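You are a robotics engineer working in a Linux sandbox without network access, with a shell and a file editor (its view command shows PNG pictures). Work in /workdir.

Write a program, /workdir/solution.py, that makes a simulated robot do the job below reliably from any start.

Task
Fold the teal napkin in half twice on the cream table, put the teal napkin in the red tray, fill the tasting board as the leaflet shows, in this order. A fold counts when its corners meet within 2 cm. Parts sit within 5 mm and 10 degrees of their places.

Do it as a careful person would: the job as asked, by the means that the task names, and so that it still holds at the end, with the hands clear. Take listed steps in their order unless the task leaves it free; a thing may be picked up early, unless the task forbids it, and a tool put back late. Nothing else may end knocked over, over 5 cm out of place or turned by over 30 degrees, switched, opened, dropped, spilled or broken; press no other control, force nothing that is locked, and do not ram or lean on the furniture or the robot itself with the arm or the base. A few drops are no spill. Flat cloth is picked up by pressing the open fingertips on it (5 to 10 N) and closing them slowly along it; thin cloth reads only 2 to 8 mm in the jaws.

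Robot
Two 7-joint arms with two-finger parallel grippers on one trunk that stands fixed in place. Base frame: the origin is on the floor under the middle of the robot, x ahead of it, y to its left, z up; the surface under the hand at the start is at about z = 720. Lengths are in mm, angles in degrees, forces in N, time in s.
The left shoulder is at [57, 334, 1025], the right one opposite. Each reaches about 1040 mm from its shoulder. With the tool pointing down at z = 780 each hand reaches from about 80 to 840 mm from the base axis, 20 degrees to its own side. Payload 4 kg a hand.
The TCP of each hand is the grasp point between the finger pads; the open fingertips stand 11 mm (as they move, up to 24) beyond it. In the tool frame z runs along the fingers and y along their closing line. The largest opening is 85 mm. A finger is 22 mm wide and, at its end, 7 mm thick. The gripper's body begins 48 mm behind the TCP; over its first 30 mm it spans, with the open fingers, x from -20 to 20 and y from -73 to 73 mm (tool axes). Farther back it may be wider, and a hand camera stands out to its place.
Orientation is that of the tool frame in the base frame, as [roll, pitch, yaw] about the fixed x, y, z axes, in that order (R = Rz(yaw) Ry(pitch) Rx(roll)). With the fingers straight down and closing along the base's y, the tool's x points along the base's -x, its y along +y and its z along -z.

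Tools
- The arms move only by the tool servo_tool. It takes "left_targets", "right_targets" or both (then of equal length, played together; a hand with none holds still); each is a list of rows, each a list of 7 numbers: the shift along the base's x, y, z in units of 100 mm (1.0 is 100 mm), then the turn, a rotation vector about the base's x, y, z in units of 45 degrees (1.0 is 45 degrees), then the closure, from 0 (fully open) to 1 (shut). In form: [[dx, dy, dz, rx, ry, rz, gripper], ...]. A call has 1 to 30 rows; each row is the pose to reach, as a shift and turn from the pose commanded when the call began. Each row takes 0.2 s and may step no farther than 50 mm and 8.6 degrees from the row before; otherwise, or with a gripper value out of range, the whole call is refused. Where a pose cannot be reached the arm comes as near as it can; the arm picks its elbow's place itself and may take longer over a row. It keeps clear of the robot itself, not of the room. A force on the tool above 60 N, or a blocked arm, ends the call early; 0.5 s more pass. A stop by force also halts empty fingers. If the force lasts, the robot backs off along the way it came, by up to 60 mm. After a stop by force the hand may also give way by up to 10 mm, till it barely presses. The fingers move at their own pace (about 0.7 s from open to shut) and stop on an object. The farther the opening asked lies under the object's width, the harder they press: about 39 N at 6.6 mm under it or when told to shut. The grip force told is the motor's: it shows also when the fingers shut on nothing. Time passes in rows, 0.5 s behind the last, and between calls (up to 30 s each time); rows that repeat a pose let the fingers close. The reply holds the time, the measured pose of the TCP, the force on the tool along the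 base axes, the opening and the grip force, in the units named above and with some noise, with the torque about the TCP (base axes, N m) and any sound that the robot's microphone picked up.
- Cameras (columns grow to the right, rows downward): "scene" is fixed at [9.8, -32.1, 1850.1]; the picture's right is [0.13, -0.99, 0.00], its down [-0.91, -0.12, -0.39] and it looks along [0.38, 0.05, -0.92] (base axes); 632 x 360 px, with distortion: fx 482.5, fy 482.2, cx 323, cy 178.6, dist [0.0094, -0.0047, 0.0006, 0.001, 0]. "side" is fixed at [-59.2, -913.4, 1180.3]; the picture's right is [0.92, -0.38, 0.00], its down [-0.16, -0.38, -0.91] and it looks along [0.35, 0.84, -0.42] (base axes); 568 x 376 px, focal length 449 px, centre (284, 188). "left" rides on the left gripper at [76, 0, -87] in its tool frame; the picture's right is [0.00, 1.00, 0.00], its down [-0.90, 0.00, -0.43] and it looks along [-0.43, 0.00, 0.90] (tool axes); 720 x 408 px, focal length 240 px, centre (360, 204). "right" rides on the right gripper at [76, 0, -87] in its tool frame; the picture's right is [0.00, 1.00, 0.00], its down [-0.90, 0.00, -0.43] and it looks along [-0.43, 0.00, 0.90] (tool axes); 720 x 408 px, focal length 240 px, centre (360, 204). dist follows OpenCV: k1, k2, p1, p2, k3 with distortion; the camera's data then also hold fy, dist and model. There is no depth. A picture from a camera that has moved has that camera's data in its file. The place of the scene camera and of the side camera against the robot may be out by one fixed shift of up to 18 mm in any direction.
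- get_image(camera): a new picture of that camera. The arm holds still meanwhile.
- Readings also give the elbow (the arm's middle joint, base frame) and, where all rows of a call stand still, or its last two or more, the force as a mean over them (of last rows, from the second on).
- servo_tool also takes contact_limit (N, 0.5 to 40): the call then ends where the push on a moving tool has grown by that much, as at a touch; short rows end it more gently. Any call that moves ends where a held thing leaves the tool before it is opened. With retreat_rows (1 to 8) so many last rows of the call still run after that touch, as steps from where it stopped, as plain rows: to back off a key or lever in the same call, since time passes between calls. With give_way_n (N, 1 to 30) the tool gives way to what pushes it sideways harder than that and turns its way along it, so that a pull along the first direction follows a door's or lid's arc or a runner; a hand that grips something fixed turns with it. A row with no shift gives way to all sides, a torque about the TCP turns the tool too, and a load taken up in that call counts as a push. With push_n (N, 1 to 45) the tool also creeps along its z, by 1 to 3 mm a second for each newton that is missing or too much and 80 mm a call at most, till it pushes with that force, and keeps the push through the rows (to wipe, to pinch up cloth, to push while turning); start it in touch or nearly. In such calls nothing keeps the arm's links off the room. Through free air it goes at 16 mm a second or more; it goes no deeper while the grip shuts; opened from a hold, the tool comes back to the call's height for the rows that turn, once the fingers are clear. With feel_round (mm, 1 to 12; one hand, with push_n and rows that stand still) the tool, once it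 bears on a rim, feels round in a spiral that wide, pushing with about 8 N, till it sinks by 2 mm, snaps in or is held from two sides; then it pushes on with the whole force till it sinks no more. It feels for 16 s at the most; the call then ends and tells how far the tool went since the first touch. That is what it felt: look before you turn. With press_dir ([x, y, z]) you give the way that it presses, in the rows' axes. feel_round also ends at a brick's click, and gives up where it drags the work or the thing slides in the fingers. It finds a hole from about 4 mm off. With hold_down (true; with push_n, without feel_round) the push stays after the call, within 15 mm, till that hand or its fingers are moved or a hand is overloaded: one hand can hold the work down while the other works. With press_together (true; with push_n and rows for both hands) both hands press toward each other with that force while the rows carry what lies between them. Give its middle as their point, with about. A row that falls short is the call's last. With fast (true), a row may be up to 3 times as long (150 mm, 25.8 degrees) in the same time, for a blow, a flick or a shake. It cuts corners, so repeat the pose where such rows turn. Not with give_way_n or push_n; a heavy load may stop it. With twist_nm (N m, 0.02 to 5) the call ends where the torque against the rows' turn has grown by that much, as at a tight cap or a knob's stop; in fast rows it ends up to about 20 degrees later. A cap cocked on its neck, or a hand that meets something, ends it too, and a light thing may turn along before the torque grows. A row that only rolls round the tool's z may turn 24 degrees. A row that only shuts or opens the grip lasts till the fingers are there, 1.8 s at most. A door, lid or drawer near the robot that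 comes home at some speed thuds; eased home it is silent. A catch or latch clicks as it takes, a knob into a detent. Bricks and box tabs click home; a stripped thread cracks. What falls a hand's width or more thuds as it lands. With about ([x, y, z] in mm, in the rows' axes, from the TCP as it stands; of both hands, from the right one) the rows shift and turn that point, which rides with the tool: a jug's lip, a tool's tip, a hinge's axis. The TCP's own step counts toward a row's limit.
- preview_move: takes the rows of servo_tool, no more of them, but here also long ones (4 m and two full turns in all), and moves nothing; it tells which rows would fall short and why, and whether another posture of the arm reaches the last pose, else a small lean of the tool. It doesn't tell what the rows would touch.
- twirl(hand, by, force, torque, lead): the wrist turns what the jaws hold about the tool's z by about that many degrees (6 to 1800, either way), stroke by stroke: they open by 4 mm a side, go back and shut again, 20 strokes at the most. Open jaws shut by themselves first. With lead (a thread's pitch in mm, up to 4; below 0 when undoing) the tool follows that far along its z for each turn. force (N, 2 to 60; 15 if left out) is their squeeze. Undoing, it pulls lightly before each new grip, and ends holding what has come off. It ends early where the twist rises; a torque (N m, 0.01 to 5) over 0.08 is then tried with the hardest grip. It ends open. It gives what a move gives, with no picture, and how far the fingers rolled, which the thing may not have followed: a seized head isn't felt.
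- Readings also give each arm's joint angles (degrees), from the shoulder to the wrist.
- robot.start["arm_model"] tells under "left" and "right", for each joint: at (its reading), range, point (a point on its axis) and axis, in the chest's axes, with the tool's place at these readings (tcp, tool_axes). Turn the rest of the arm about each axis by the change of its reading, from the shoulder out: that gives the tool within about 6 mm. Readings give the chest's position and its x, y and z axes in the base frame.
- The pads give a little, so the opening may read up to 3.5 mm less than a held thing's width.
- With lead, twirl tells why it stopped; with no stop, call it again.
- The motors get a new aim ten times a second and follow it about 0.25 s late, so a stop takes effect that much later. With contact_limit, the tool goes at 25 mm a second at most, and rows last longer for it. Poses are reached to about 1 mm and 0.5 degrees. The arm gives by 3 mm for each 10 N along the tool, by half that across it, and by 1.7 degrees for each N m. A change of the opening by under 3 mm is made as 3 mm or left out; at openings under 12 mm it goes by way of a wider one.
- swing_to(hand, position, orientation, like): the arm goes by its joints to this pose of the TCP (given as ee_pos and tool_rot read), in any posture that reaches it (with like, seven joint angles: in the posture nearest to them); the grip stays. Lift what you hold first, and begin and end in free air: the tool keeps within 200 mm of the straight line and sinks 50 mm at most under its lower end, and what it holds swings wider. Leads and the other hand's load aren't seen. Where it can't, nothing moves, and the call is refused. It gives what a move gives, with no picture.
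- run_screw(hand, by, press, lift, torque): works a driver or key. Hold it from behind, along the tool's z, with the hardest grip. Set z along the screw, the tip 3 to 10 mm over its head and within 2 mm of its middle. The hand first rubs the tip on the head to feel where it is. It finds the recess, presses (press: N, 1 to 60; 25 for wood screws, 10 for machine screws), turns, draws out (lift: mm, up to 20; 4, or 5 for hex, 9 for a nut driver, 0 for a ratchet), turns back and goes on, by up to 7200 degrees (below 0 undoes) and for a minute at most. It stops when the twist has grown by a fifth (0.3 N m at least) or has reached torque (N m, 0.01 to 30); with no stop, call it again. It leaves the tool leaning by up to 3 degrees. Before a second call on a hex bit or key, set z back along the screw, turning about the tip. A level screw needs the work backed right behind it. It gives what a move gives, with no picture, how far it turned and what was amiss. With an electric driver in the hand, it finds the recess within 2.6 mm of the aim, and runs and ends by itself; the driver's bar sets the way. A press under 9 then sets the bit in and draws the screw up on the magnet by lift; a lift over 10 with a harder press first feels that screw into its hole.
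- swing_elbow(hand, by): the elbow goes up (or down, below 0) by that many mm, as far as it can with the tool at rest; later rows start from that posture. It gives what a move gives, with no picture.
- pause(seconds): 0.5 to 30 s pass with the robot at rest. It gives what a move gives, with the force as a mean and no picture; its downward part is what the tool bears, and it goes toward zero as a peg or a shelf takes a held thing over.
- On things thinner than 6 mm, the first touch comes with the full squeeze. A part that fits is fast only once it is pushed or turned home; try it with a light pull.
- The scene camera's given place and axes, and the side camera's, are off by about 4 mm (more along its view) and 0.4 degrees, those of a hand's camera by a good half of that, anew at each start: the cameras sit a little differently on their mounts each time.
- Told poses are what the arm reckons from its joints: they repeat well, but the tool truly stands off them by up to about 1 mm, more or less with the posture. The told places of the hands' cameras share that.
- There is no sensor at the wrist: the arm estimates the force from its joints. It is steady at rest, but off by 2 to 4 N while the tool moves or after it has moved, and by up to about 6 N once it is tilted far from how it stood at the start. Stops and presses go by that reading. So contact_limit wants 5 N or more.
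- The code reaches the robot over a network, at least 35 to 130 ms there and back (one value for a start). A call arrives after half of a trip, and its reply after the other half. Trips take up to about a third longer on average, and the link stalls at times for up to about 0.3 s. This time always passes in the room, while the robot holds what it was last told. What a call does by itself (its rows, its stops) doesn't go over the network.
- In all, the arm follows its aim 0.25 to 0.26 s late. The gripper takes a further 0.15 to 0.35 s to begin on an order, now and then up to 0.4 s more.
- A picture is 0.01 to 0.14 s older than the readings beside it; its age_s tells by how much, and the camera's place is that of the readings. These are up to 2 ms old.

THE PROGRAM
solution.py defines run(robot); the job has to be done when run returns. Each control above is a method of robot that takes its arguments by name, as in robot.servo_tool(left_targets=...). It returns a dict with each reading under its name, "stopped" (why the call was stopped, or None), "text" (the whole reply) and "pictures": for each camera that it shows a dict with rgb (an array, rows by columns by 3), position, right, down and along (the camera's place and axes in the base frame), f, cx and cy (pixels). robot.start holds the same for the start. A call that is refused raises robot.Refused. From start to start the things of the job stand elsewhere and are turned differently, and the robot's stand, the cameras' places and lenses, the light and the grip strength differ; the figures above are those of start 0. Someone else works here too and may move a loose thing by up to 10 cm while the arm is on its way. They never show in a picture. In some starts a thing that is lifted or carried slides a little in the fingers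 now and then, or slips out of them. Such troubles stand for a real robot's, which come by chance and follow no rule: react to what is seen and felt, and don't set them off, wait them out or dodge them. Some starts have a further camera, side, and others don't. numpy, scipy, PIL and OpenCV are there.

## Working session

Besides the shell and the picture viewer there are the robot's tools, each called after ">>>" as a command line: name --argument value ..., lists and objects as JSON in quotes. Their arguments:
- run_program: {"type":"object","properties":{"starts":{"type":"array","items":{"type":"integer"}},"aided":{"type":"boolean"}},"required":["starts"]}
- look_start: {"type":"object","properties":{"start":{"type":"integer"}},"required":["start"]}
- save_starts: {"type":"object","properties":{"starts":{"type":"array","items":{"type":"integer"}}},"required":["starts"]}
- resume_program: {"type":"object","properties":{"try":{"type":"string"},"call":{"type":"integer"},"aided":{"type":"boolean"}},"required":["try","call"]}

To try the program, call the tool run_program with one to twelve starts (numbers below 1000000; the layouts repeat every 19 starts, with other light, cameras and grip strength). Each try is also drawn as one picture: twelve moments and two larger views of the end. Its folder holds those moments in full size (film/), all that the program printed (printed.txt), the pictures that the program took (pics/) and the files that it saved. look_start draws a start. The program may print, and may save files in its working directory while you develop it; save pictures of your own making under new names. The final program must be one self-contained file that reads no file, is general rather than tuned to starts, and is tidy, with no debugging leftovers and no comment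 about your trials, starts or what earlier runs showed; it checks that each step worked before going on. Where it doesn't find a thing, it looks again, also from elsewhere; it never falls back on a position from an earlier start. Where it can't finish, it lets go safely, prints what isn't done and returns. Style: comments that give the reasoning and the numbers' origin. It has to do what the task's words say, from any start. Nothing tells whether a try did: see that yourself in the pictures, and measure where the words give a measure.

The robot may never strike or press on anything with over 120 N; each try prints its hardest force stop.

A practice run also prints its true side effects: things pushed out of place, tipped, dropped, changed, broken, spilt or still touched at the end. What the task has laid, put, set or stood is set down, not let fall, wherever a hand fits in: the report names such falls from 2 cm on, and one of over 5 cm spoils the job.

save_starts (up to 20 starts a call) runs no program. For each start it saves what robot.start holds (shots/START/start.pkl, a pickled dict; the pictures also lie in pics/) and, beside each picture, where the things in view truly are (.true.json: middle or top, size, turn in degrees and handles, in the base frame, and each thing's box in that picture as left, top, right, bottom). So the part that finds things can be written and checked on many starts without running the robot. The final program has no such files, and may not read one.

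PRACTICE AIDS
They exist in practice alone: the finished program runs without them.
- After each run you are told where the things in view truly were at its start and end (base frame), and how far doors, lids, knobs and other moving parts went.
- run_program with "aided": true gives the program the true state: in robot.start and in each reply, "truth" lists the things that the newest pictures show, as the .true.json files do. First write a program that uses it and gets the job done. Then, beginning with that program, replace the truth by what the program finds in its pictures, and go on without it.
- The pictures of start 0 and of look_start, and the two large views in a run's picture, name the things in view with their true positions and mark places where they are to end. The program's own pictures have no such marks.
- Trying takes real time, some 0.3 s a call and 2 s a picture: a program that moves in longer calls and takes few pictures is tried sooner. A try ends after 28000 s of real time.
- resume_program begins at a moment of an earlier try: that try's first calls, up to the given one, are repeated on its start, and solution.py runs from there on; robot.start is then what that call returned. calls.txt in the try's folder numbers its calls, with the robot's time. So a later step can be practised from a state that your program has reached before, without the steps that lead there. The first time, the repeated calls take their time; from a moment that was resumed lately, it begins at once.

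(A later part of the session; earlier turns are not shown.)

```bash
cd /workdir && for s in 1909 1905 1917 1900; do echo == $s; grep -v "^left_\|^clock\|^$\|found \(table\|leaflet\|tray\)" runs/032_start$s/log.txt | awk '/STEP spoon/{exit} {print}' | sed 's/stopped in row//; s/; the commanded.*//; s/ tilt / t/; s/ yaw / y/; s/  */ /g' | grep -v "found rack\|released\| hole \[" | cut -c1-125 | head -62; done
```

```text
== 1909
 found board 0.95 [480. 328.] err [0.4 2.7] 0.0
lens right [ 0.4 -0.4 -0.1] 2 0.0
 found board 1.01 [481. 326.] err [1.3 1.3] -0.4
 found board 1.01 [476. 326.] err [-3.6 0.9] 0.0
lens left [ 1.1 -2.1 0. ] 8 0.2
 found board 9.00 [478. 326.] err [-1.7 0.7] -0.3
 found vanilla 0.85 [672. 479.] err [-2.4 0.3] 
 found strawberry 0.80 [548. 82.] err [-4. 0.] 
 found chocolate 0.77 [573. 422.] err [-1.6 2.4] 
SURVEY 50.5 52:59
STEP number 108 57.7
62.5 #25 AIM number [-1.3 -0.3]
 67.5 gripped foot [705. 162.7 727. ] true [705 163 727] t0 y-86.0 w 9.2 25.1 F [2. 2. 0.]
 71.9 foot [-0.5 2.7] w 6.9 foot [582.7 436.1 799.7] true [584 434 799] t0 y-90.0 w 8.9 24.6 F [ 0. -1. 1.]
 75.9 above foot [508.2 433.8 746.1] to mouth [-0.2 0.3 6.1] true [510 432 745] t0 y-90.0 w 8.9 24.4 F [ 1. 1. -0.]
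 78.8 lowered foot [508.4 433.7 727.5] to mouth [ 0. 0.1 -12.5] true [510 432 726] t0 y-90.0 w 8.9 25.3 F [1. 0. 0.]
 80.4 pushed foot [509.2 433.8 727.4] to mouth [ 0.8 0.2 -12.6] true [510 432 726] t0 y-90.0 w 8.9 24.8 F [-1. -0. 11.]
STEP vanilla taster 84.1
 found vanilla 0.82 [673. 479.] err [-1.1 0.3] 
87.4 #43 AIM vanilla taster [-1.4 0.8]
 92.7 gripped foot [673. 479.6 720. ] true [674 479 720] t0 y94.0 w 48.3 17.2 F [-0. 1. 1.]
 99.3 above foot [470.9 414.2 746.3] to mouth [0.2 0.5 6.3] true [472 413 746] t0 y92.0 w 48.3 17.1 F [-0. 1. -0.]
 102.5 lowered foot [471.2 413.4 726. ] to mouth [ 0.5 -0.3 -14. ] true [472 413 726] t0 y92.0 w 48.3 17.0 F [1. 1. 1.]
STEP strawberry taster 105.8
 found strawberry 0.87 [550. 85.] err [-1.7 2.7] 
108.6 #57 AIM strawberry taster [-0.8 2.2]
 113.2 gripped foot [550.9 84.3 720. ] true [551 83 720] t0 y-87.0 w 48.3 17.3 F [-0. -0. -1.]
 119.2 above foot [470.8 333.4 746.2] to mouth [ 0.5 -0.3 6.2] true [471 333 746] t0 y-90.0 w 48.3 17.5 F [ 1. 2. -1.]
 122.0 lowered foot [470.9 333.8 726. ] to mouth [ 0.6 0.1 -14. ] true [472 333 726] t0 y-90.0 w 48.3 17.2 F [0. 1. 2.]
STEP chocolate taster 125.2
 found chocolate 0.90 [575. 422.] err [0.1 2.4] 
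128.4 #71 AIM chocolate taster [-1.6 1.3]
 133.1 gripped foot [573.5 421.4 720. ] true [575 420 720] t0 y-97.0 w 48.3 17.6 F [-1. 1. 0.]
 139.2 above foot [469.6 253.8 745.9] to mouth [-0.4 0.1 5.9] true [471 252 746] t0 y-98.0 w 48.3 17.8 F [ 0. -1. -1.]
 142.1 lowered foot [470. 253.9 725.7] to mouth [ 0. 0.2 -14.3] true [472 252 726] t0 y-98.0 w 48.3 17.0 F [ 1. -0. 1.]
STEP vanilla wafer 145.3
147.8 #85 AIM wafer [-1.8 1.1]
 152.7 gripped foot [691.1 323.1 727. ] true [692 322 727] t1 y-85.0 w 8.4 6.6 F [-1. -1. -0.]
 156.3 foot [0.1 1.9] w 7.6 foot [583.9 414.6 820. ] true [585 412 820] t1 y-90.0 w 8.4 7.1 F [-0. 0. -1.]
 160.2 above foot [469.6 414. 791.3] to mouth [-0.2 0. 6.3] true [471 412 791] t1 y-90.0 w 8.4 6.8 F [ 0. -1. -1.]
 163.8 lowered foot [469.5 414.5 761.7] to mouth [ -0.3 0.5 -23.3] true [471 412 762] t0 y-90.0 w 8.4 6.3 F [1. 1. 2.]
 165.4 pushed foot [470.8 414.5 757.8] to mouth [ 1. 0.5 -27.2] true [472 412 762] t1 y-90.0 w 7.6 7.7 F [-1. -0. 7.]
STEP strawberry wafer 169.0
171.3 #103 AIM wafer [-1.6 2.3]
 176.2 gripped foot [686.5 364.2 727. ] true [688 362 727] t0 y-86.0 w 7.3 13.6 F [ 0. 1. -0.]
 180.4 foot [0. 1.3] w 6.4 foot [583.4 334. 819.9] true [585 330 820] t0 y-90.0 w 7.3 13.1 F [-0. 1. 0.]
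 185.0 above foot [470. 333.8 790.4] to mouth [-0.2 -0.4 5.4] true [471 330 791] t0 y-90.0 w 7.3 13.5 F [ 1. 1. -1.]
 188.8 lowered foot [470.4 335.1 761.5] to mouth [ 0.2 0.9 -23.5] true [472 331 762] t1 y-90.0 w 7.3 12.9 F [-1. 2. 1.]
 190.3 pushed foot [471.2 334.8 761.1] to mouth [ 0.9 0.6 -23.9] true [472 331 762] t1 y-90.0 w 7.3 13.7 F [-1. 3. 11.]
STEP chocolate wafer 194.4
196.7 #121 AIM wafer [-1.8 1.7]
 201.6 gripped foot [682. 403.7 727. ] true [683 402 728] t0 y-85.0 w 7.3 11.2 F [-0. 0. -1.]
 205.4 foot [-0.1 2.6] w 6.2 foot [582.2 255.8 819. ] true [583 251 820] t0 y-90.0 w 7.3 12.0 F [0. 1. 2.]
 209.3 above foot [470.9 254.3 790.8] to mouth [0.8 0.3 6.1] true [471 250 792] t1 y-90.0 w 7.3 11.6 F [ 1. 2. -1.]
 213.1 lowered foot [470.6 254.2 760.9] to mouth [ 0.5 0.2 -23.8] true [471 250 762] t2 y-90.0 w 7.3 11.8 F [1. 2. 2.]
 214.7 pushed foot [471.4 254.5 759.3] to mouth [ 1.4 0.5 -25.4] true [472 250 762] t2 y-90.0 w 7.3 11.2 F [0. 2. 9.]
== 1905
 found board 0.97 [386. 275.] err [ 5.8 -0.2] 0.4
lens right [-0.9 -0.4 -0.1] 2 0.0
 found board 1.01 [382. 273.] err [ 2.2 -2.4] 0.2
 found board 0.98 [382. 279.] err [2.2 3.8] 0.4
lens left [2.3 0.9 0.5] 8 0.2
 found board 9.00 [381. 275.] err [ 0.6 -0.1] 0.1
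 found vanilla 0.84 [495. 399.] err [0.4 2.3] 
 found strawberry 0.80 [423. 85.] err [-0. -0.4] 
 found chocolate 0.71 [508. 253.] err [1.3 2.5] 
SURVEY 47.6 53:18
STEP number 108 55.0
59.7 #25 AIM number [1. 3.3]
 64.4 gripped foot [588.3 165.3 727. ] true [588 162 727] t1 y-93.0 w 8.8 8.1 F [-1. -0. 1.]
 68.6 foot [0.1 8.3] w 6.3 foot [484.8 391.4 799.1] true [485 381 795] t2 y-90.0 w 8.8 8.2 F [-2. -1. 1.]
 72.3 above foot [409.7 381.3 747.6] to mouth [-0.3 -0.6 7.6] true [410 371 744] t2 y-90.0 w 8.8 8.3 F [-0. 0. -1.]
 73.8 lowered foot [410. 381.3 742.9] to mouth [-0. -0.6 2.9] true [410 371 740] t2 y-90.0 w 8.8 7.7 F [-0. -1. -1.]
 75.8 foot [0.1 1.3] w 6.3 foot [484.7 384.2 800.6] true [485 372 800] t2 y-90.0 w 8.8 8.2 F [0. 0. 1.]
 79.6 above foot [411.4 381.5 746.6] to mouth [0.4 1. 6.6] true [411 369 746] t2 y-90.0 w 8.8 8.7 F [-0. 0. 1.]
 81.2 lowered foot [411.5 381.6 739.6] to mouth [ 0.5 1.1 -0.4] true [411 370 740] t3 y-90.0 w 8.8 8.3 F [-1. 1. 2.]
 98.4 felt foot [410.9 384.8 733.9] to mouth [-0.1 4.3 -6.1] true [410 370 739] t5 y-90.0 w 9.2 8.7 F [-1. 0. 8.]
 100.0 pushed foot [411.7 385. 731.2] to mouth [ 0.7 4.5 -8.8] true [411 371 739] t6 y-90.0 w 9.2 8.2 F [-4. 1. 9.]
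STEP vanilla taster 103.6
 found vanilla 0.92 [495. 397.] err [-0.5 0.5] 
106.0 #52 AIM vanilla taster [0.6 1.2]
 110.6 gripped foot [496.1 398.1 720. ] true [496 397 720] t0 y45.0 w 48.8 4.5 F [-2. 0. 0.]
SETBACK the fingers missed the part
 found vanilla 0.90 [496. 398.] err [-0.4 1.2] 
 found vanilla 0.88 [494. 396.] err [-2.1 -1. ] 
125.1 #65 AIM vanilla taster [-0.4 -0.3]
 129.5 gripped foot [495.6 396.6 720. ] true [496 397 720] t0 y46.0 w 48.8 4.1 F [-0. -1. 1.]
SETBACK the fingers missed the part
 found vanilla 0.90 [495. 398.] err [-0.9 0.6] 
GIVEUP vanilla taster Setback('the fingers missed the part')
STEP strawberry taster 140.0
 found strawberry 0.93 [422. 85.] err [-1.3 0. ] 
143.8 #78 AIM strawberry taster [-0.2 -0.5]
 149.0 gripped foot [422.7 83.7 720. ] true [424 84 720] t0 y-47.0 w 48.4 4.3 F [-2. -0. 1.]
SETBACK the fingers missed the part
 found strawberry 0.92 [424. 85.] err [-0.4 0.5] 
 found strawberry 0.93 [423. 84.] err [-1.2 -0.3] 
161.1 #91 AIM strawberry taster [-0.3 -0.2]
 165.6 gripped foot [423.6 83.7 720. ] true [424 84 720] t0 y-47.0 w 48.4 4.7 F [-1. -0. 2.]
SETBACK the fingers missed the part
 found strawberry 0.90 [423. 84.] err [0.2 0.2] 
GIVEUP strawberry taster Setback('the fingers missed the part')
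STEP chocolate taster 175.0
 found chocolate 0.84 [506. 253.] err [-0.9 2. ] 
181.8 #105 AIM chocolate taster [-0.4 1.1]
 186.4 gripped foot [506.6 252.2 720. ] true [506 252 720] t0 y-51.0 w 48.0 4.5 F [-0. 0. 0.]
SETBACK the fingers missed the part
 found chocolate 0.74 [508. 254.] err [1.9 2.4] 
 found chocolate 0.82 [506. 253.] err [0.2 1. ] 
206.2 #119 AIM chocolate taster [1.1 0.5]
 210.8 gripped foot [506.9 252.9 720. ] true [506 253 720] t0 y-51.0 w 48.0 4.7 F [-1. -1. 1.]
SETBACK the fingers missed the part
 found chocolate 0.78 [508. 254.] err [1.9 0.9] 
GIVEUP chocolate taster Setback('the fingers missed the part')
STEP vanilla wafer 224.6
229.4 #133 AIM wafer [1.1 2. ]
 234.1 gripped foot [599.2 324. 727. ] true [599 322 727] t1 y-94.0 w 7.2 11.5 F [-1. -0. 0.]
 237.4 foot [0.3 0.3] w 6.9 foot [485.9 398.1 813.6] true [486 395 814] t1 y-90.0 w 7.2 12.1 F [-1. -0. -1.]
 240.5 above foot [495.6 398. 785. ] to mouth [-0.6 0.1 6. ] true [495 395 785] t0 y-90.0 w 7.2 11.3 F [-1. 1. -0.]
== 1917
 found board 0.99 [484. 177.] err [4. 1.6] 0.0
lens right [-4.4 0.6 0.2] 2 0.0
 found board 1.01 [484. 174.] err [ 3.6 -0.7] -0.2
 found board 0.96 [480. 177.] err [-0. 2.] 0.0
lens left [ 1.6 -1.4 0.4] 8 0.2
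 found board 9.00 [481. 175.] err [0.5 0.4] -0.2
 found vanilla 0.83 [592. 200.] err [-1.2 1.2] 
 found strawberry 0.81 [600. 11.] err [-0.7 0.9] 
 found chocolate 0.72 [606. 343.] err [1.6 1.9] 
SURVEY 41.1 53:11
STEP number 108 48.4
53.0 #25 AIM number [0.5 4.2]
 57.8 gripped foot [707.3 66.2 727. ] true [707 63 727] t0 y-86.0 w 9.2 18.1 F [ 1. -0. -0.]
 61.8 foot [0.4 3.5] w 5.4 foot [586.4 286.3 800. ] true [586 280 800] t0 y-90.0 w 8.8 18.3 F [ 0. -1. 0.]
 65.4 above foot [510.4 283. 746.2] to mouth [ 0.2 -0.1 6.2] true [510 277 746] t0 y-90.0 w 8.8 17.5 F [-0. 0. -0.]
 67.2 lowered foot [511. 283.8 740. ] to mouth [ 0.7 0.7 -0. ] true [511 277 740] t0 y-90.0 w 8.8 18.2 F [-0. -0. 1.]
 69.0 foot [ 0.1 -0.1] w 5.4 foot [585.6 282.6 799.6] true [585 276 800] t0 y-90.0 w 8.8 18.2 F [-0. 0. 0.]
 72.7 above foot [510.1 283.7 746.5] to mouth [-0.2 0.6 6.5] true [510 277 747] t0 y-90.0 w 8.8 18.1 F [-0. -0. 1.]
 74.5 lowered foot [510. 283. 739.9] to mouth [-0.3 -0.1 -0.1] true [510 277 740] t0 y-90.0 w 8.8 18.6 F [-0. -0. 1.]
STOP servo_tool 3 (left hand): it sank and bears again, or is held from two sides
 84.2 felt foot [511.5 286.8 725.8] to mouth [ 1.3 3.7 -14.2] true [512 280 726] t1 y-90.0 w 8.8 18.3 F [-1. -1. 7.]
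 85.8 pushed foot [512.4 286.5 725.8] to mouth [ 2.2 3.4 -14.2] true [512 280 726] t1 y-90.0 w 8.8 18.5 F [-2. 0. 11.]
STEP vanilla taster 89.9
 found vanilla 0.85 [592. 202.] err [-1.2 2.5] 
92.6 #52 AIM vanilla taster [0.3 1.4]
 97.1 gripped foot [594.2 200.4 720. ] true [594 199 720] t0 y-117.0 w 48.4 17.9 F [ 1. 0. -0.]
 103.2 above foot [473.9 263.5 745.7] to mouth [1.1 0.1 5.7] true [473 263 746] t0 y-153.0 w 48.4 17.6 F [ 1. 0. -0.]
 106.0 lowered foot [472.6 262.9 725.9] to mouth [ -0.2 -0.5 -14.1] true [473 262 726] t0 y-153.0 w 48.4 17.6 F [ 0. -1. 1.]
STEP strawberry taster 109.2
 found strawberry 0.91 [602. 10.] err [0.6 0.4] 
111.8 #66 AIM strawberry taster [0.3 1.5]
 116.3 gripped foot [601.5 11.3 720. ] true [538 15 720] t0 y81.0 w 46.0 0.2 F [ 1. -0. 0.]
SETBACK the fingers missed the part
 found strawberry 0.88 [538. 16.] err [-0.3 1. ] 
 found strawberry 0.92 [537. 16.] err [-1.2 1.4] 
131.8 #79 AIM strawberry taster [-0.3 0.9]
 136.3 gripped foot [537.8 16.2 720. ] true [538 16 720] t0 y81.0 w 48.4 17.7 F [ 1. -1. 1.]
 141.6 above foot [473.1 184.1 745.5] to mouth [0.5 0.7 5.5] true [473 184 745] t0 y54.0 w 48.4 17.2 F [-0. -1. -0.]
 144.4 lowered foot [472.6 182.9 726.4] to mouth [ 0.1 -0.5 -13.6] true [473 182 726] t0 y54.0 w 48.4 17.9 F [ 1. -0. 1.]
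STEP chocolate taster 147.6
 found chocolate 0.81 [602. 342.] err [-1.5 1. ] 
149.9 #93 AIM chocolate taster [-0.2 0.9]
 154.5 gripped foot [603.8 341.9 720. ] true [605 341 720] t0 y-65.0 w 48.4 17.3 F [ 1. -1. 0.]
 160.9 above foot [472.7 103. 746.3] to mouth [ 0.5 -0.4 6.3] true [473 102 746] t0 y-65.0 w 48.4 17.5 F [1. 1. 1.]
 163.9 lowered foot [472.4 103.1 726.1] to mouth [ 0.2 -0.3 -13.9] true [473 102 726] t0 y-65.0 w 48.4 17.4 F [ 1. -0. 2.]
STEP vanilla wafer 167.1
169.6 #107 AIM wafer [1.2 0.7]
 175.1 gripped foot [696. 222.7 727. ] true [696 222 727] t0 y-86.0 w 6.8 14.5 F [1. 0. 1.]
SETBACK the fingers missed the part
193.5 #120 AIM wafer [-0.7 1.1]
 198.4 gripped foot [695.5 223.1 727. ] true [695 222 727] t0 y-86.0 w 6.8 14.3 F [ 1. -1. 2.]
SETBACK the fingers missed the part
GIVEUP vanilla wafer Setback('the fingers missed the part')
STEP strawberry wafer 209.6
216.2 #133 AIM wafer [-0. 2.]
 221.0 gripped foot [696. 224. 727.] true [696 223 727] t0 y-86.0 w 6.8 14.9 F [1. 0. 2.]
SETBACK the fingers missed the part
239.2 #146 AIM wafer [-0.4 0.1]
 244.1 gripped foot [695.9 223.1 727. ] true [696 223 727] t0 y-86.0 w 7.6 3.7 F [ 1. 1. -1.]
SETBACK the fingers missed the part
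GIVEUP strawberry wafer Setback('the fingers missed the part')
STEP chocolate wafer 255.4
== 1900
 found board 0.92 [332. 223.] err [ 2. -1.8] 0.4
lens right [-2.2 -5. -1.5] 2 0.0
 found board 0.99 [329. 225.] err [-0.7 -0.4] 0.4
 found board 0.92 [331. 225.] err [1.1 0. ] 0.2
lens left [ 0. 0.9 -1. ] 8 0.3
 found board 9.00 [329. 225.] err [-0.8 -0.5] 0.0
 found vanilla 0.87 [426. 224.] err [-2.3 0.1] 
 found strawberry 0.84 [459. 81.] err [-0.9 -1. ] 
 found chocolate 0.79 [464. 394.] err [-1.6 0.9] 
SURVEY 47.8 53:22
STEP number 108 54.9
59.8 #25 AIM number [-0.4 -0.4]
 65.1 gripped foot [536.1 116.5 727. ] true [536 117 727] t0 y-95.0 w 9.3 28.6 F [-1. 0. 1.]
 69.0 foot [-1.1 8.3] w 5.8 foot [433.2 341.4 800.6] true [434 333 801] t0 y-90.0 w 8.7 28.1 F [-1. 1. 0.]
 72.4 above foot [360. 331.1 746.5] to mouth [ 0.6 -0.4 6.5] true [361 324 747] t1 y-90.0 w 8.7 28.3 F [-0. 0. -0.]
 73.9 lowered foot [359.6 330.8 739.8] to mouth [ 0.3 -0.7 -0.2] true [360 323 740] t1 y-90.0 w 8.7 28.1 F [-1. -0. 1.]
 75.6 foot [-0. 0.5] w 5.8 foot [434.9 332. 799.6] true [435 324 800] t1 y-90.0 w 8.7 28.8 F [-1. 0. 1.]
 79.0 above foot [359.5 332. 746.2] to mouth [0.1 0.5 6.2] true [360 324 746] t0 y-90.0 w 8.7 28.7 F [-1. -0. 1.]
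 80.5 lowered foot [360. 331.1 739.9] to mouth [ 0.7 -0.4 -0.1] true [361 323 740] t0 y-90.0 w 8.7 27.7 F [-1. 1. 2.]
 97.7 felt foot [360.5 331.2 739.7] to mouth [ 1.1 -0.4 -0.3] true [361 323 740] t1 y-90.0 w 8.7 28.4 F [-1. 0. 9.]
l
 99.4 foot [ 0.5 -0.5] w 5.7 foot [433.2 331.7 796.5] true [434 324 797] t0 y-90.0 w 8.7 28.4 F [-0. 1. -0.]
 102.8 above foot [359.8 332.2 746.8] to mouth [ 0.6 -0.8 6.8] true [360 324 747] t0 y-90.0 w 8.7 27.9 F [-0. -0. 1.]
 104.6 lowered foot [359.8 333. 740. ] to mouth [ 0.6 0. -0. ] true [360 325 740] t0 y-90.0 w 8.7 28.6 F [-1. 1. 1.]
 121.5 felt foot [360.3 333.5 739.8] to mouth [ 1.2 0.6 -0.2] true [360 326 740] t1 y-91.0 w 8.7 28.1 F [-1. 1. 8.]
l
SETBACK the number would not go into its hole
```

```bash
cd /workdir && ls && wc -l src/* exp/* && cat build.sh && cat src/a_motion.py
```

```text
__pycache__
build.sh
crop.py
ds.py
ed.py
exp
geo.py
ld.py
lg.sh
m1.py
mock.py
mont.py
pics
q
runs
shots
solution.py
spots.py
src
start0
t1.py
t2.py
tr.py
tv.py
view
   335 src/a_motion.py
   186 src/b_room.py
   191 src/c_find.py
   111 src/d_outline.py
   197 src/e_cloth.py
   333 src/f_napkin.py
    47 src/f_tray.py
   222 src/g_parts.py
    62 exp/common.py
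    23 exp/e1.py
    21 exp/e10.py
    45 exp/e2.py
     7 exp/e3.py
     7 exp/e4.py
    28 exp/e5.py
    20 exp/e6.py
    46 exp/e7.py
    32 exp/e8.py
    49 exp/e9.py
    59 exp/lib.py
   472 exp/old_napkin.txt
    15 exp/p1.py
    32 exp/q.py
    10 exp/r1.py
   126 exp/rel.py
  2676 total
#!/bin/bash
cd /workdir; cat src/*.py > solution.py; for f in "$@"; do cat exp/$f.py >> solution.py; done; python3 -m py_compile solution.py; date
from functools import cached_property

import cv2
import numpy as np
from scipy import ndimage, optimize
from scipy.spatial.transform import Rotation

HANDS = ("left", "right")
OTHER = {"left": "right", "right": "left"}
UP = np.array([0.0, 0.0, 1.0])
FULL_OPEN = 85.0


class GiveUp(Exception):
    """A step that cannot be finished; the message says why."""


class Setback(GiveUp):
    """A step that went wrong, but may work when it is tried afresh."""


# ---------------------------------------------------------------- geometry

def unit(v):
    v = np.asarray(v, float)
    return v / max(np.linalg.norm(v), 1e-9)


def norm(v):
    return float(np.linalg.norm(v))


def heading(degrees):
    return np.array([np.cos(np.radians(degrees)), np.sin(np.radians(degrees))])


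def bearing(v):
    return float(np.degrees(np.arctan2(v[1], v[0])))


def perp(v):
    return np.array([-v[1], v[0]])


def wrap(angle, period=360.0):
    return (angle + period / 2) % period - period / 2


def at(xy, z):
    return np.array([xy[0], xy[1], z], float)


def tip_reach(opening):
    """How far the fingertips stand beyond the TCP: 11 mm open, 24 mm shut, on the arc of a 57 mm link."""
    return np.sqrt(57.15 ** 2 - (opening / 2 - 5.5) ** 2) - 32.55


# ------------------------------------------------------------------ motion

class Pose:
    """A hand's aim: TCP, yaw about the vertical, lean and jaw opening.

    At yaw 0 the fingers point down and close along y, and the hand camera looks along +x. The yaw is not wrapped,
    since the last joint is not endless. `lean` is the level direction in which the fingers point, times the
    degrees by which they do so.
    """

    def __init__(self, p, yaw, lean=(0.0, 0.0), opening=FULL_OPEN):
        self.p, self.yaw, self.opening = np.array(p, float), float(yaw), float(opening)
        self.lean = np.array(lean, float)

    def but(self, **changes):
        return Pose(**{**vars(self), **changes})

    def shifted(self, by):
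        return self.but(p=self.p + by)

    def turned(self, by):
        """Turned about the vertical, so that what the hand holds upright stays so."""
        return self.but(yaw=self.yaw + by, lean=norm(self.lean) * heading(bearing(self.lean) + by))

    def towards(self, other, t):
        return Pose(**{k: v + t * (getattr(other, k) - v) for k, v in vars(self).items()})

    @property
    def axes(self):
        tilt = Rotation.from_rotvec([self.lean[1], -self.lean[0], 0.0], degrees=True)
        return (tilt * Rotation.from_euler("z", self.yaw, degrees=True)).as_matrix() @ np.diag([-1.0, 1.0, -1.0])


class Arms:
    """The robot's tools in terms of absolute poses."""

    SHOULDER = {"left": np.array([57.0, 334.0, 1025.0]), "right": np.array([57.0, -334.0, 1025.0])}
    WRIST_BACK = 310.0    # TCP to wrist joint, from the arm model
    WRIST_RANGE = (280.0, 715.0)   # shoulder to wrist joint: 260 mm folded up and 734 mm stretched, less margins

    def __init__(self, robot):
        self.robot, self.reply = robot, robot.start
        self.yaw, self.opening = {}, {}
        self.lens = {hand: np.zeros(3) for hand in HANDS}   # how far each camera sits off its told place, in its axes
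        for hand in HANDS:
            self.unwrap_yaw(hand)
            self.opening[hand] = min(self.width(hand), FULL_OPEN) if self.squeeze(hand) < 10 else 0.0

    def width(self, hand):
        return self.reply[hand + "_grip_width"]

    def squeeze(self, hand):
        return self.reply[hand + "_finger_force"]

    def force(self, hand):
        return np.array(self.reply.get(hand + "_mean force", self.reply[hand + "_wrist_force"]), float)

    def pose(self, hand):
        """The measured pose, with the opening that was last asked for."""
        axes = Rotation.from_euler("xyz", self.reply[hand + "_tool_rot"], degrees=True).as_matrix()
        lean = unit(axes[:2, 2]) * np.degrees(np.arccos(np.clip(-axes[2, 2], -1, 1)))
        turn = Pose(np.zeros(3), 0.0, lean).axes.T @ axes
        yaw = self.yaw[hand] + wrap(-bearing(turn[:2, 0]) - self.yaw[hand])
        return Pose(self.reply[hand + "_ee_pos"], yaw, lean, self.opening[hand])

    def overreach(self, hand, pose):
        """The vector by which the wrist would have to lie beyond its range."""
        arm = pose.p - self.WRIST_BACK * pose.axes[:, 2] - self.SHOULDER[hand]
        return unit(arm) * (norm(arm) - np.clip(norm(arm), *self.WRIST_RANGE))

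    def reaches(self, hand, pose):
        return not self.overreach(hand, pose).any()

    def middle_yaw(self, hand, place):
        """The yaw at which the last joint is in the middle of its range: the camera then faces the shoulder."""
        return bearing(place[:2] - self.SHOULDER[hand][:2]) + (180.0 if hand == "left" else -180.0)

    def unwrap_yaw(self, hand):
        joint = self.reply[hand + "_joint angles"][6]
        middle = self.middle_yaw(hand, np.array(self.reply[hand + "_ee_pos"]))
        self.yaw[hand] = middle - joint if hand == "left" else middle + joint

    def allowed_yaw(self, hand, place, yaw, period=360.0, near=None):
        """Of the yaws that equal `yaw` up to `period`, the one nearest to `near` that the last joint has room for."""
        middle = self.middle_yaw(hand, place)
        near = self.yaw[hand] if near is None else near
        options = middle + wrap(yaw - middle, period) + period * np.arange(-180 // period - 1, 180 // period + 2)
        return float(min(options, key=lambda y: abs(y - near) + 100 * max(abs(y - middle) - 160, 0)))

    def call(self, tool, **arguments):
        try:
            self.reply = getattr(self.robot, tool)(**arguments)
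        except self.robot.Refused as why:
            raise Setback(f"the robot refused a move: {why}") from None
        return self.reply

    def picture(self, hand):
        return View(self.robot.get_image(camera=hand)["pictures"][hand], self.width(hand), self.lens[hand])

    def play(self, rows, **options):
        """Plays one pose per row for each hand in `rows`; returns why it was stopped, or None."""
        base = {hand: self.pose(hand) for hand in rows}
        count = len(next(iter(rows.values())))
        first = 0
        while first < count:
            # A call takes 30 rows, and its turns must stay under half a revolution to be unambiguous.
            last = first + 1
            while last < min(first + 30, count) and all(abs(rows[h][last].yaw - base[h].yaw) < 150 for h in rows):
                last += 1
            targets = {}
            for hand, poses in rows.items():
                targets[hand + "_targets"] = [self._row(base[hand], pose) for pose in poses[first:last]]
                base[hand] = poses[last - 1]
                self.yaw[hand], self.opening[hand] = base[hand].yaw, base[hand].opening
            stopped = self.call("servo_tool", **targets, **options)["stopped"]
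            if stopped:
                return stopped
            if not options and any(norm(self.pose(hand).p - base[hand].p) > 12 for hand in rows):
                return "the arm fell short of its aim"
            first = last
        return None

    @staticmethod
    def _row(base, pose):
        turn = Rotation.from_matrix(pose.axes @ base.axes.T).as_rotvec(degrees=True)
        closure = np.clip(1 - pose.opening / FULL_OPEN, 0, 1)
        return [float(v) for v in (*(pose.p - base.p) / 100, *turn / 45, closure)]

    def move(self, ways, step=40.0, rest=0, **options):
        """Moves each hand in `ways` through its poses in straight lines, `step` mm a row, then rests some rows."""
        ways = {hand: way if isinstance(way, list) else [way] for hand, way in ways.items()}
        now = {hand: self.pose(hand) for hand in ways}
        rows = {hand: [] for hand in ways}
        for goals in zip(*ways.values()):
            goals = dict(zip(ways, goals))
            count = 1
            for hand, goal in goals.items():
                turn = np.hypot(goal.yaw - now[hand].yaw, norm(goal.lean - now[hand].lean))
                count = max(count, int(np.ceil(norm(goal.p - now[hand].p) / step)), int(np.ceil(turn / 7.5)))
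            for hand, goal in goals.items():
                rows[hand] += [now[hand].towards(goal, (i + 1) / count) for i in range(count)]
            now = goals
        return self.play({hand: poses + poses[-1:] * rest for hand, poses in rows.items()}, **options)


# ------------------------------------------------------------------ vision

# Each colour's middle and spread in `tint`, as red less green, blue less green, and green.
COLOURS = {
    "table": ((0.0, -0.02, -0.1), (0.05, 0.07, 0.6)),
    "white": ((-0.04, 0.17, -0.1), (0.06, 0.1, 0.5)),
    "wood": ((0.26, -0.24, -0.6), (0.14, 0.15, 0.9)),
    "red": ((0.9, 0.07, -0.9), (0.33, 0.25, 0.9)),
    "vanilla": ((0.0, -0.06, 0.0), (0.05, 0.09, 0.4)),
    "strawberry": ((0.3, 0.19, -0.25), (0.17, 0.1, 0.5)),
    "chocolate": ((0.24, -0.03, -1.05), (0.15, 0.1, 0.5)),
    "number": ((0.45, -0.65, -0.4), (0.22, 0.35, 0.6)),
    "wafer": ((0.2, -0.4, -0.5), (0.15, 0.22, 1.0)),
    "spoon": ((-0.8, 0.12, -0.3), (0.45, 0.3, 0.9)),
}


class View:
    """A picture with its camera: goes between pixels and places in the base frame."""

    def __init__(self, picture, opening=None, shift=(0.0, 0.0, 0.0)):
        self.rgb, self.opening, self.shades = np.asarray(picture["rgb"], np.uint8), opening, {}
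        self.axes = np.array([picture["right"], picture["down"], picture["along"]], float)
        self.position = np.array(picture["position"], float) + shift @ self.axes
        self.matrix = np.array([[picture["f"], 0, picture["cx"]],
                                [0, picture.get("fy", picture["f"]), picture["cy"]], [0, 0, 1]], float)
        # cx and cy count from the picture's corner, array indices from the middle of the first pixel.
        self.matrix[:2, 2] -= 0.5
        self.dist = np.array(picture.get("dist", np.zeros(5)), float)

    def pixels(self, points):
        local = (np.asarray(points, float) - self.position) @ self.axes.T
        depth = np.maximum(local[..., 2], 1e-3)
        x, y = np.clip(local[..., 0] / depth, -3, 3), np.clip(local[..., 1] / depth, -3, 3)
        k1, k2, p1, p2, k3 = self.dist
        r2 = x * x + y * y
        radial = 1 + r2 * (k1 + r2 * (k2 + r2 * k3))
        x, y = x * radial + 2 * p1 * x * y + p2 * (r2 + 2 * x * x), y * radial + p1 * (r2 + 2 * y * y) + 2 * p2 * x * y
        return np.stack([self.matrix[0, 2] + self.matrix[0, 0] * x, self.matrix[1, 2] + self.matrix[1, 1] * y], -1)

    def rays(self, pixels):
        pixels = np.asarray(pixels, float)
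        flat = cv2.undistortPoints(pixels.reshape(-1, 1, 2), self.matrix, self.dist).reshape(pixels.shape)
        return np.concatenate([flat, np.ones_like(flat[..., :1])], -1) @ self.axes

    def on_plane(self, pixels, z):
        """The x and y at which the pixels' rays meet the level plane at height z."""
        rays = self.rays(pixels)
        return self.position[:2] + rays[..., :2] * ((z - self.position[2]) / np.minimum(rays[..., 2:], -1e-3))

    def sample(self, points, image=None):
        """The picture (or an image of its size) at an array of places; 0 outside it."""
        where = self.pixels(points).astype(np.float32)
        return cv2.remap(self.rgb if image is None else image, where[..., 0], where[..., 1], cv2.INTER_LINEAR)

    @cached_property
    def clear(self):
        """1 where the picture shows the room, 0 where a hand camera sees its own fingers."""
        rows, columns = np.indices(self.rgb.shape[:2])
        if self.opening is None:
            return np.ones(rows.shape, np.float32)
        # The fingertips are 120 mm from the lens, so 2 px to the mm; their links slope away down the picture.
        aside = np.abs(columns - self.matrix[0, 2]) - self.opening
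        tips = 222 + 15 * (self.opening / FULL_OPEN) ** 3
        fingers = (aside > -10) & (rows > tips + 0.5 * np.maximum(aside - 45, 0))
        return (~fingers & (rows < 365)).astype(np.float32)

    @cached_property
    def logs(self):
        """Log of red, green and blue: differences of these do not change with the brightness."""
        return np.log(cv2.GaussianBlur(self.rgb.astype(np.float32), (0, 0), 0.7) + 8)

    @cached_property
    def tint(self):
        """`logs` less those of the table, which takes out the light's and the camera's colour cast."""
        logs = self.logs[::6, ::6]
        places = self.on_plane(6.0 * np.moveaxis(np.indices(logs.shape[:2])[::-1], 0, -1), TABLE)
        red, blue = logs[..., 0] - logs[..., 1], logs[..., 2] - logs[..., 1]
        cream = (self.clear[::6, ::6] > 0) & (logs[..., 1] > np.log(70)) & (np.abs(red - 0.08) < 0.2) & (blue > -0.55)
        cream &= (np.abs(places[..., 0] - 540) < 270) & (np.abs(places[..., 1]) < 550)
        return self.logs - (np.median(logs[cream], axis=0) if cream.sum() > 30 else np.float32([5.25, 5.2, 5.0]))

    @cached_property
    def teal(self):
        """About 0.85 on teal things and 0.25 in their sheen; 0.1 on grey ones, 0 on the table."""
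        return self.tint @ np.array([-1, 0.5, 0.5], np.float32)

    def shade(self, name):
        """How well, from 0 to 1, each pixel fits a colour, an "edge" or a small "dark" spot, or does "not"."""
        if name not in self.shades:
            green = self.tint[..., 1]
            if name.startswith("not "):
                fit = 1 - self.shade(name[4:])
            elif name == "dark":
                disc = cv2.getStructuringElement(cv2.MORPH_ELLIPSE, (25, 25))
                fit = cv2.morphologyEx(green, cv2.MORPH_BLACKHAT, disc) / 0.5 - 0.2
            elif name == "edge":
                smooth = cv2.GaussianBlur(self.tint, (0, 0), 1.0)
                fit = cv2.morphologyEx(smooth, cv2.MORPH_GRADIENT, np.ones((3, 3))).max(-1) / 0.09 - 0.35
            else:
                middle, spread = np.float32(COLOURS[name])
                colour = np.stack([self.tint[..., 0] - green, self.tint[..., 2] - green, green], -1)
                fit = 2 - np.sum(((colour - middle) / spread) ** 2, axis=-1)
            self.shades[name] = np.clip(fit, 0, 1) * self.clear
        return self.shades[name]

    def hole(self, mouth, radius, within=6.0):
        """Where the dark hole lies that is expected at the place `mouth`; None if there is none."""
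        steps = np.arange(-within - radius - 3, within + radius + 3.1, 0.2)
        patch = mouth + np.stack(np.meshgrid(steps, steps, [0.0], indexing="ij"), -1)[:, :, 0]
        light, clear = self.sample(patch, self.logs[..., 0]), self.sample(patch, self.clear)
        reach = round((radius + 2.5) / 0.2)
        distance = 0.2 * np.hypot(*np.mgrid[-reach:reach + 1, -reach:reach + 1])
        inside, around = distance < radius, (distance >= radius) & (distance < radius + 2.5)
        # One side of a hole's wall is lit. Cutting off the deepest black keeps the other side from pulling the fit over.
        light = np.maximum(light, np.percentile(light, 60) - 0.6)
        contrast = cv2.matchTemplate(light, np.float32(around / around.sum() - inside / inside.sum()), cv2.TM_CCORR)
        contrast[cv2.matchTemplate(clear, np.float32(inside / inside.sum()), cv2.TM_CCORR) < 0.99] = 0
        best = np.unravel_index(np.argmax(contrast), contrast.shape)
        found = patch[best[0] + reach, best[1] + reach]
        dbg.contrast = contrast.max()  #D
        return found if contrast.max() > 0.15 and norm(found - mouth) < within else None

    def covered_by(self, box, slanted=False):
        """The pixels that a box takes up; a slanted one is a wedge that rises along its first axis."""
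        foot = box.corners()
        points = [at(p, TABLE) for p in foot] + [at(p, TABLE + box.height) for p in (foot[1:3] if slanted else foot)]
        points = np.array([a + t * (b - a) for a in points for b in points for t in np.linspace(0, 0.5, 6)])
        points = points[(points - self.position) @ self.axes[2] > 20]
        mask = np.zeros(self.rgb.shape[:2], np.uint8)
        if len(points) > 2:
            cv2.fillConvexPoly(mask, cv2.convexHull(self.pixels(points).astype(np.int32)), 1)
        return mask > 0
```

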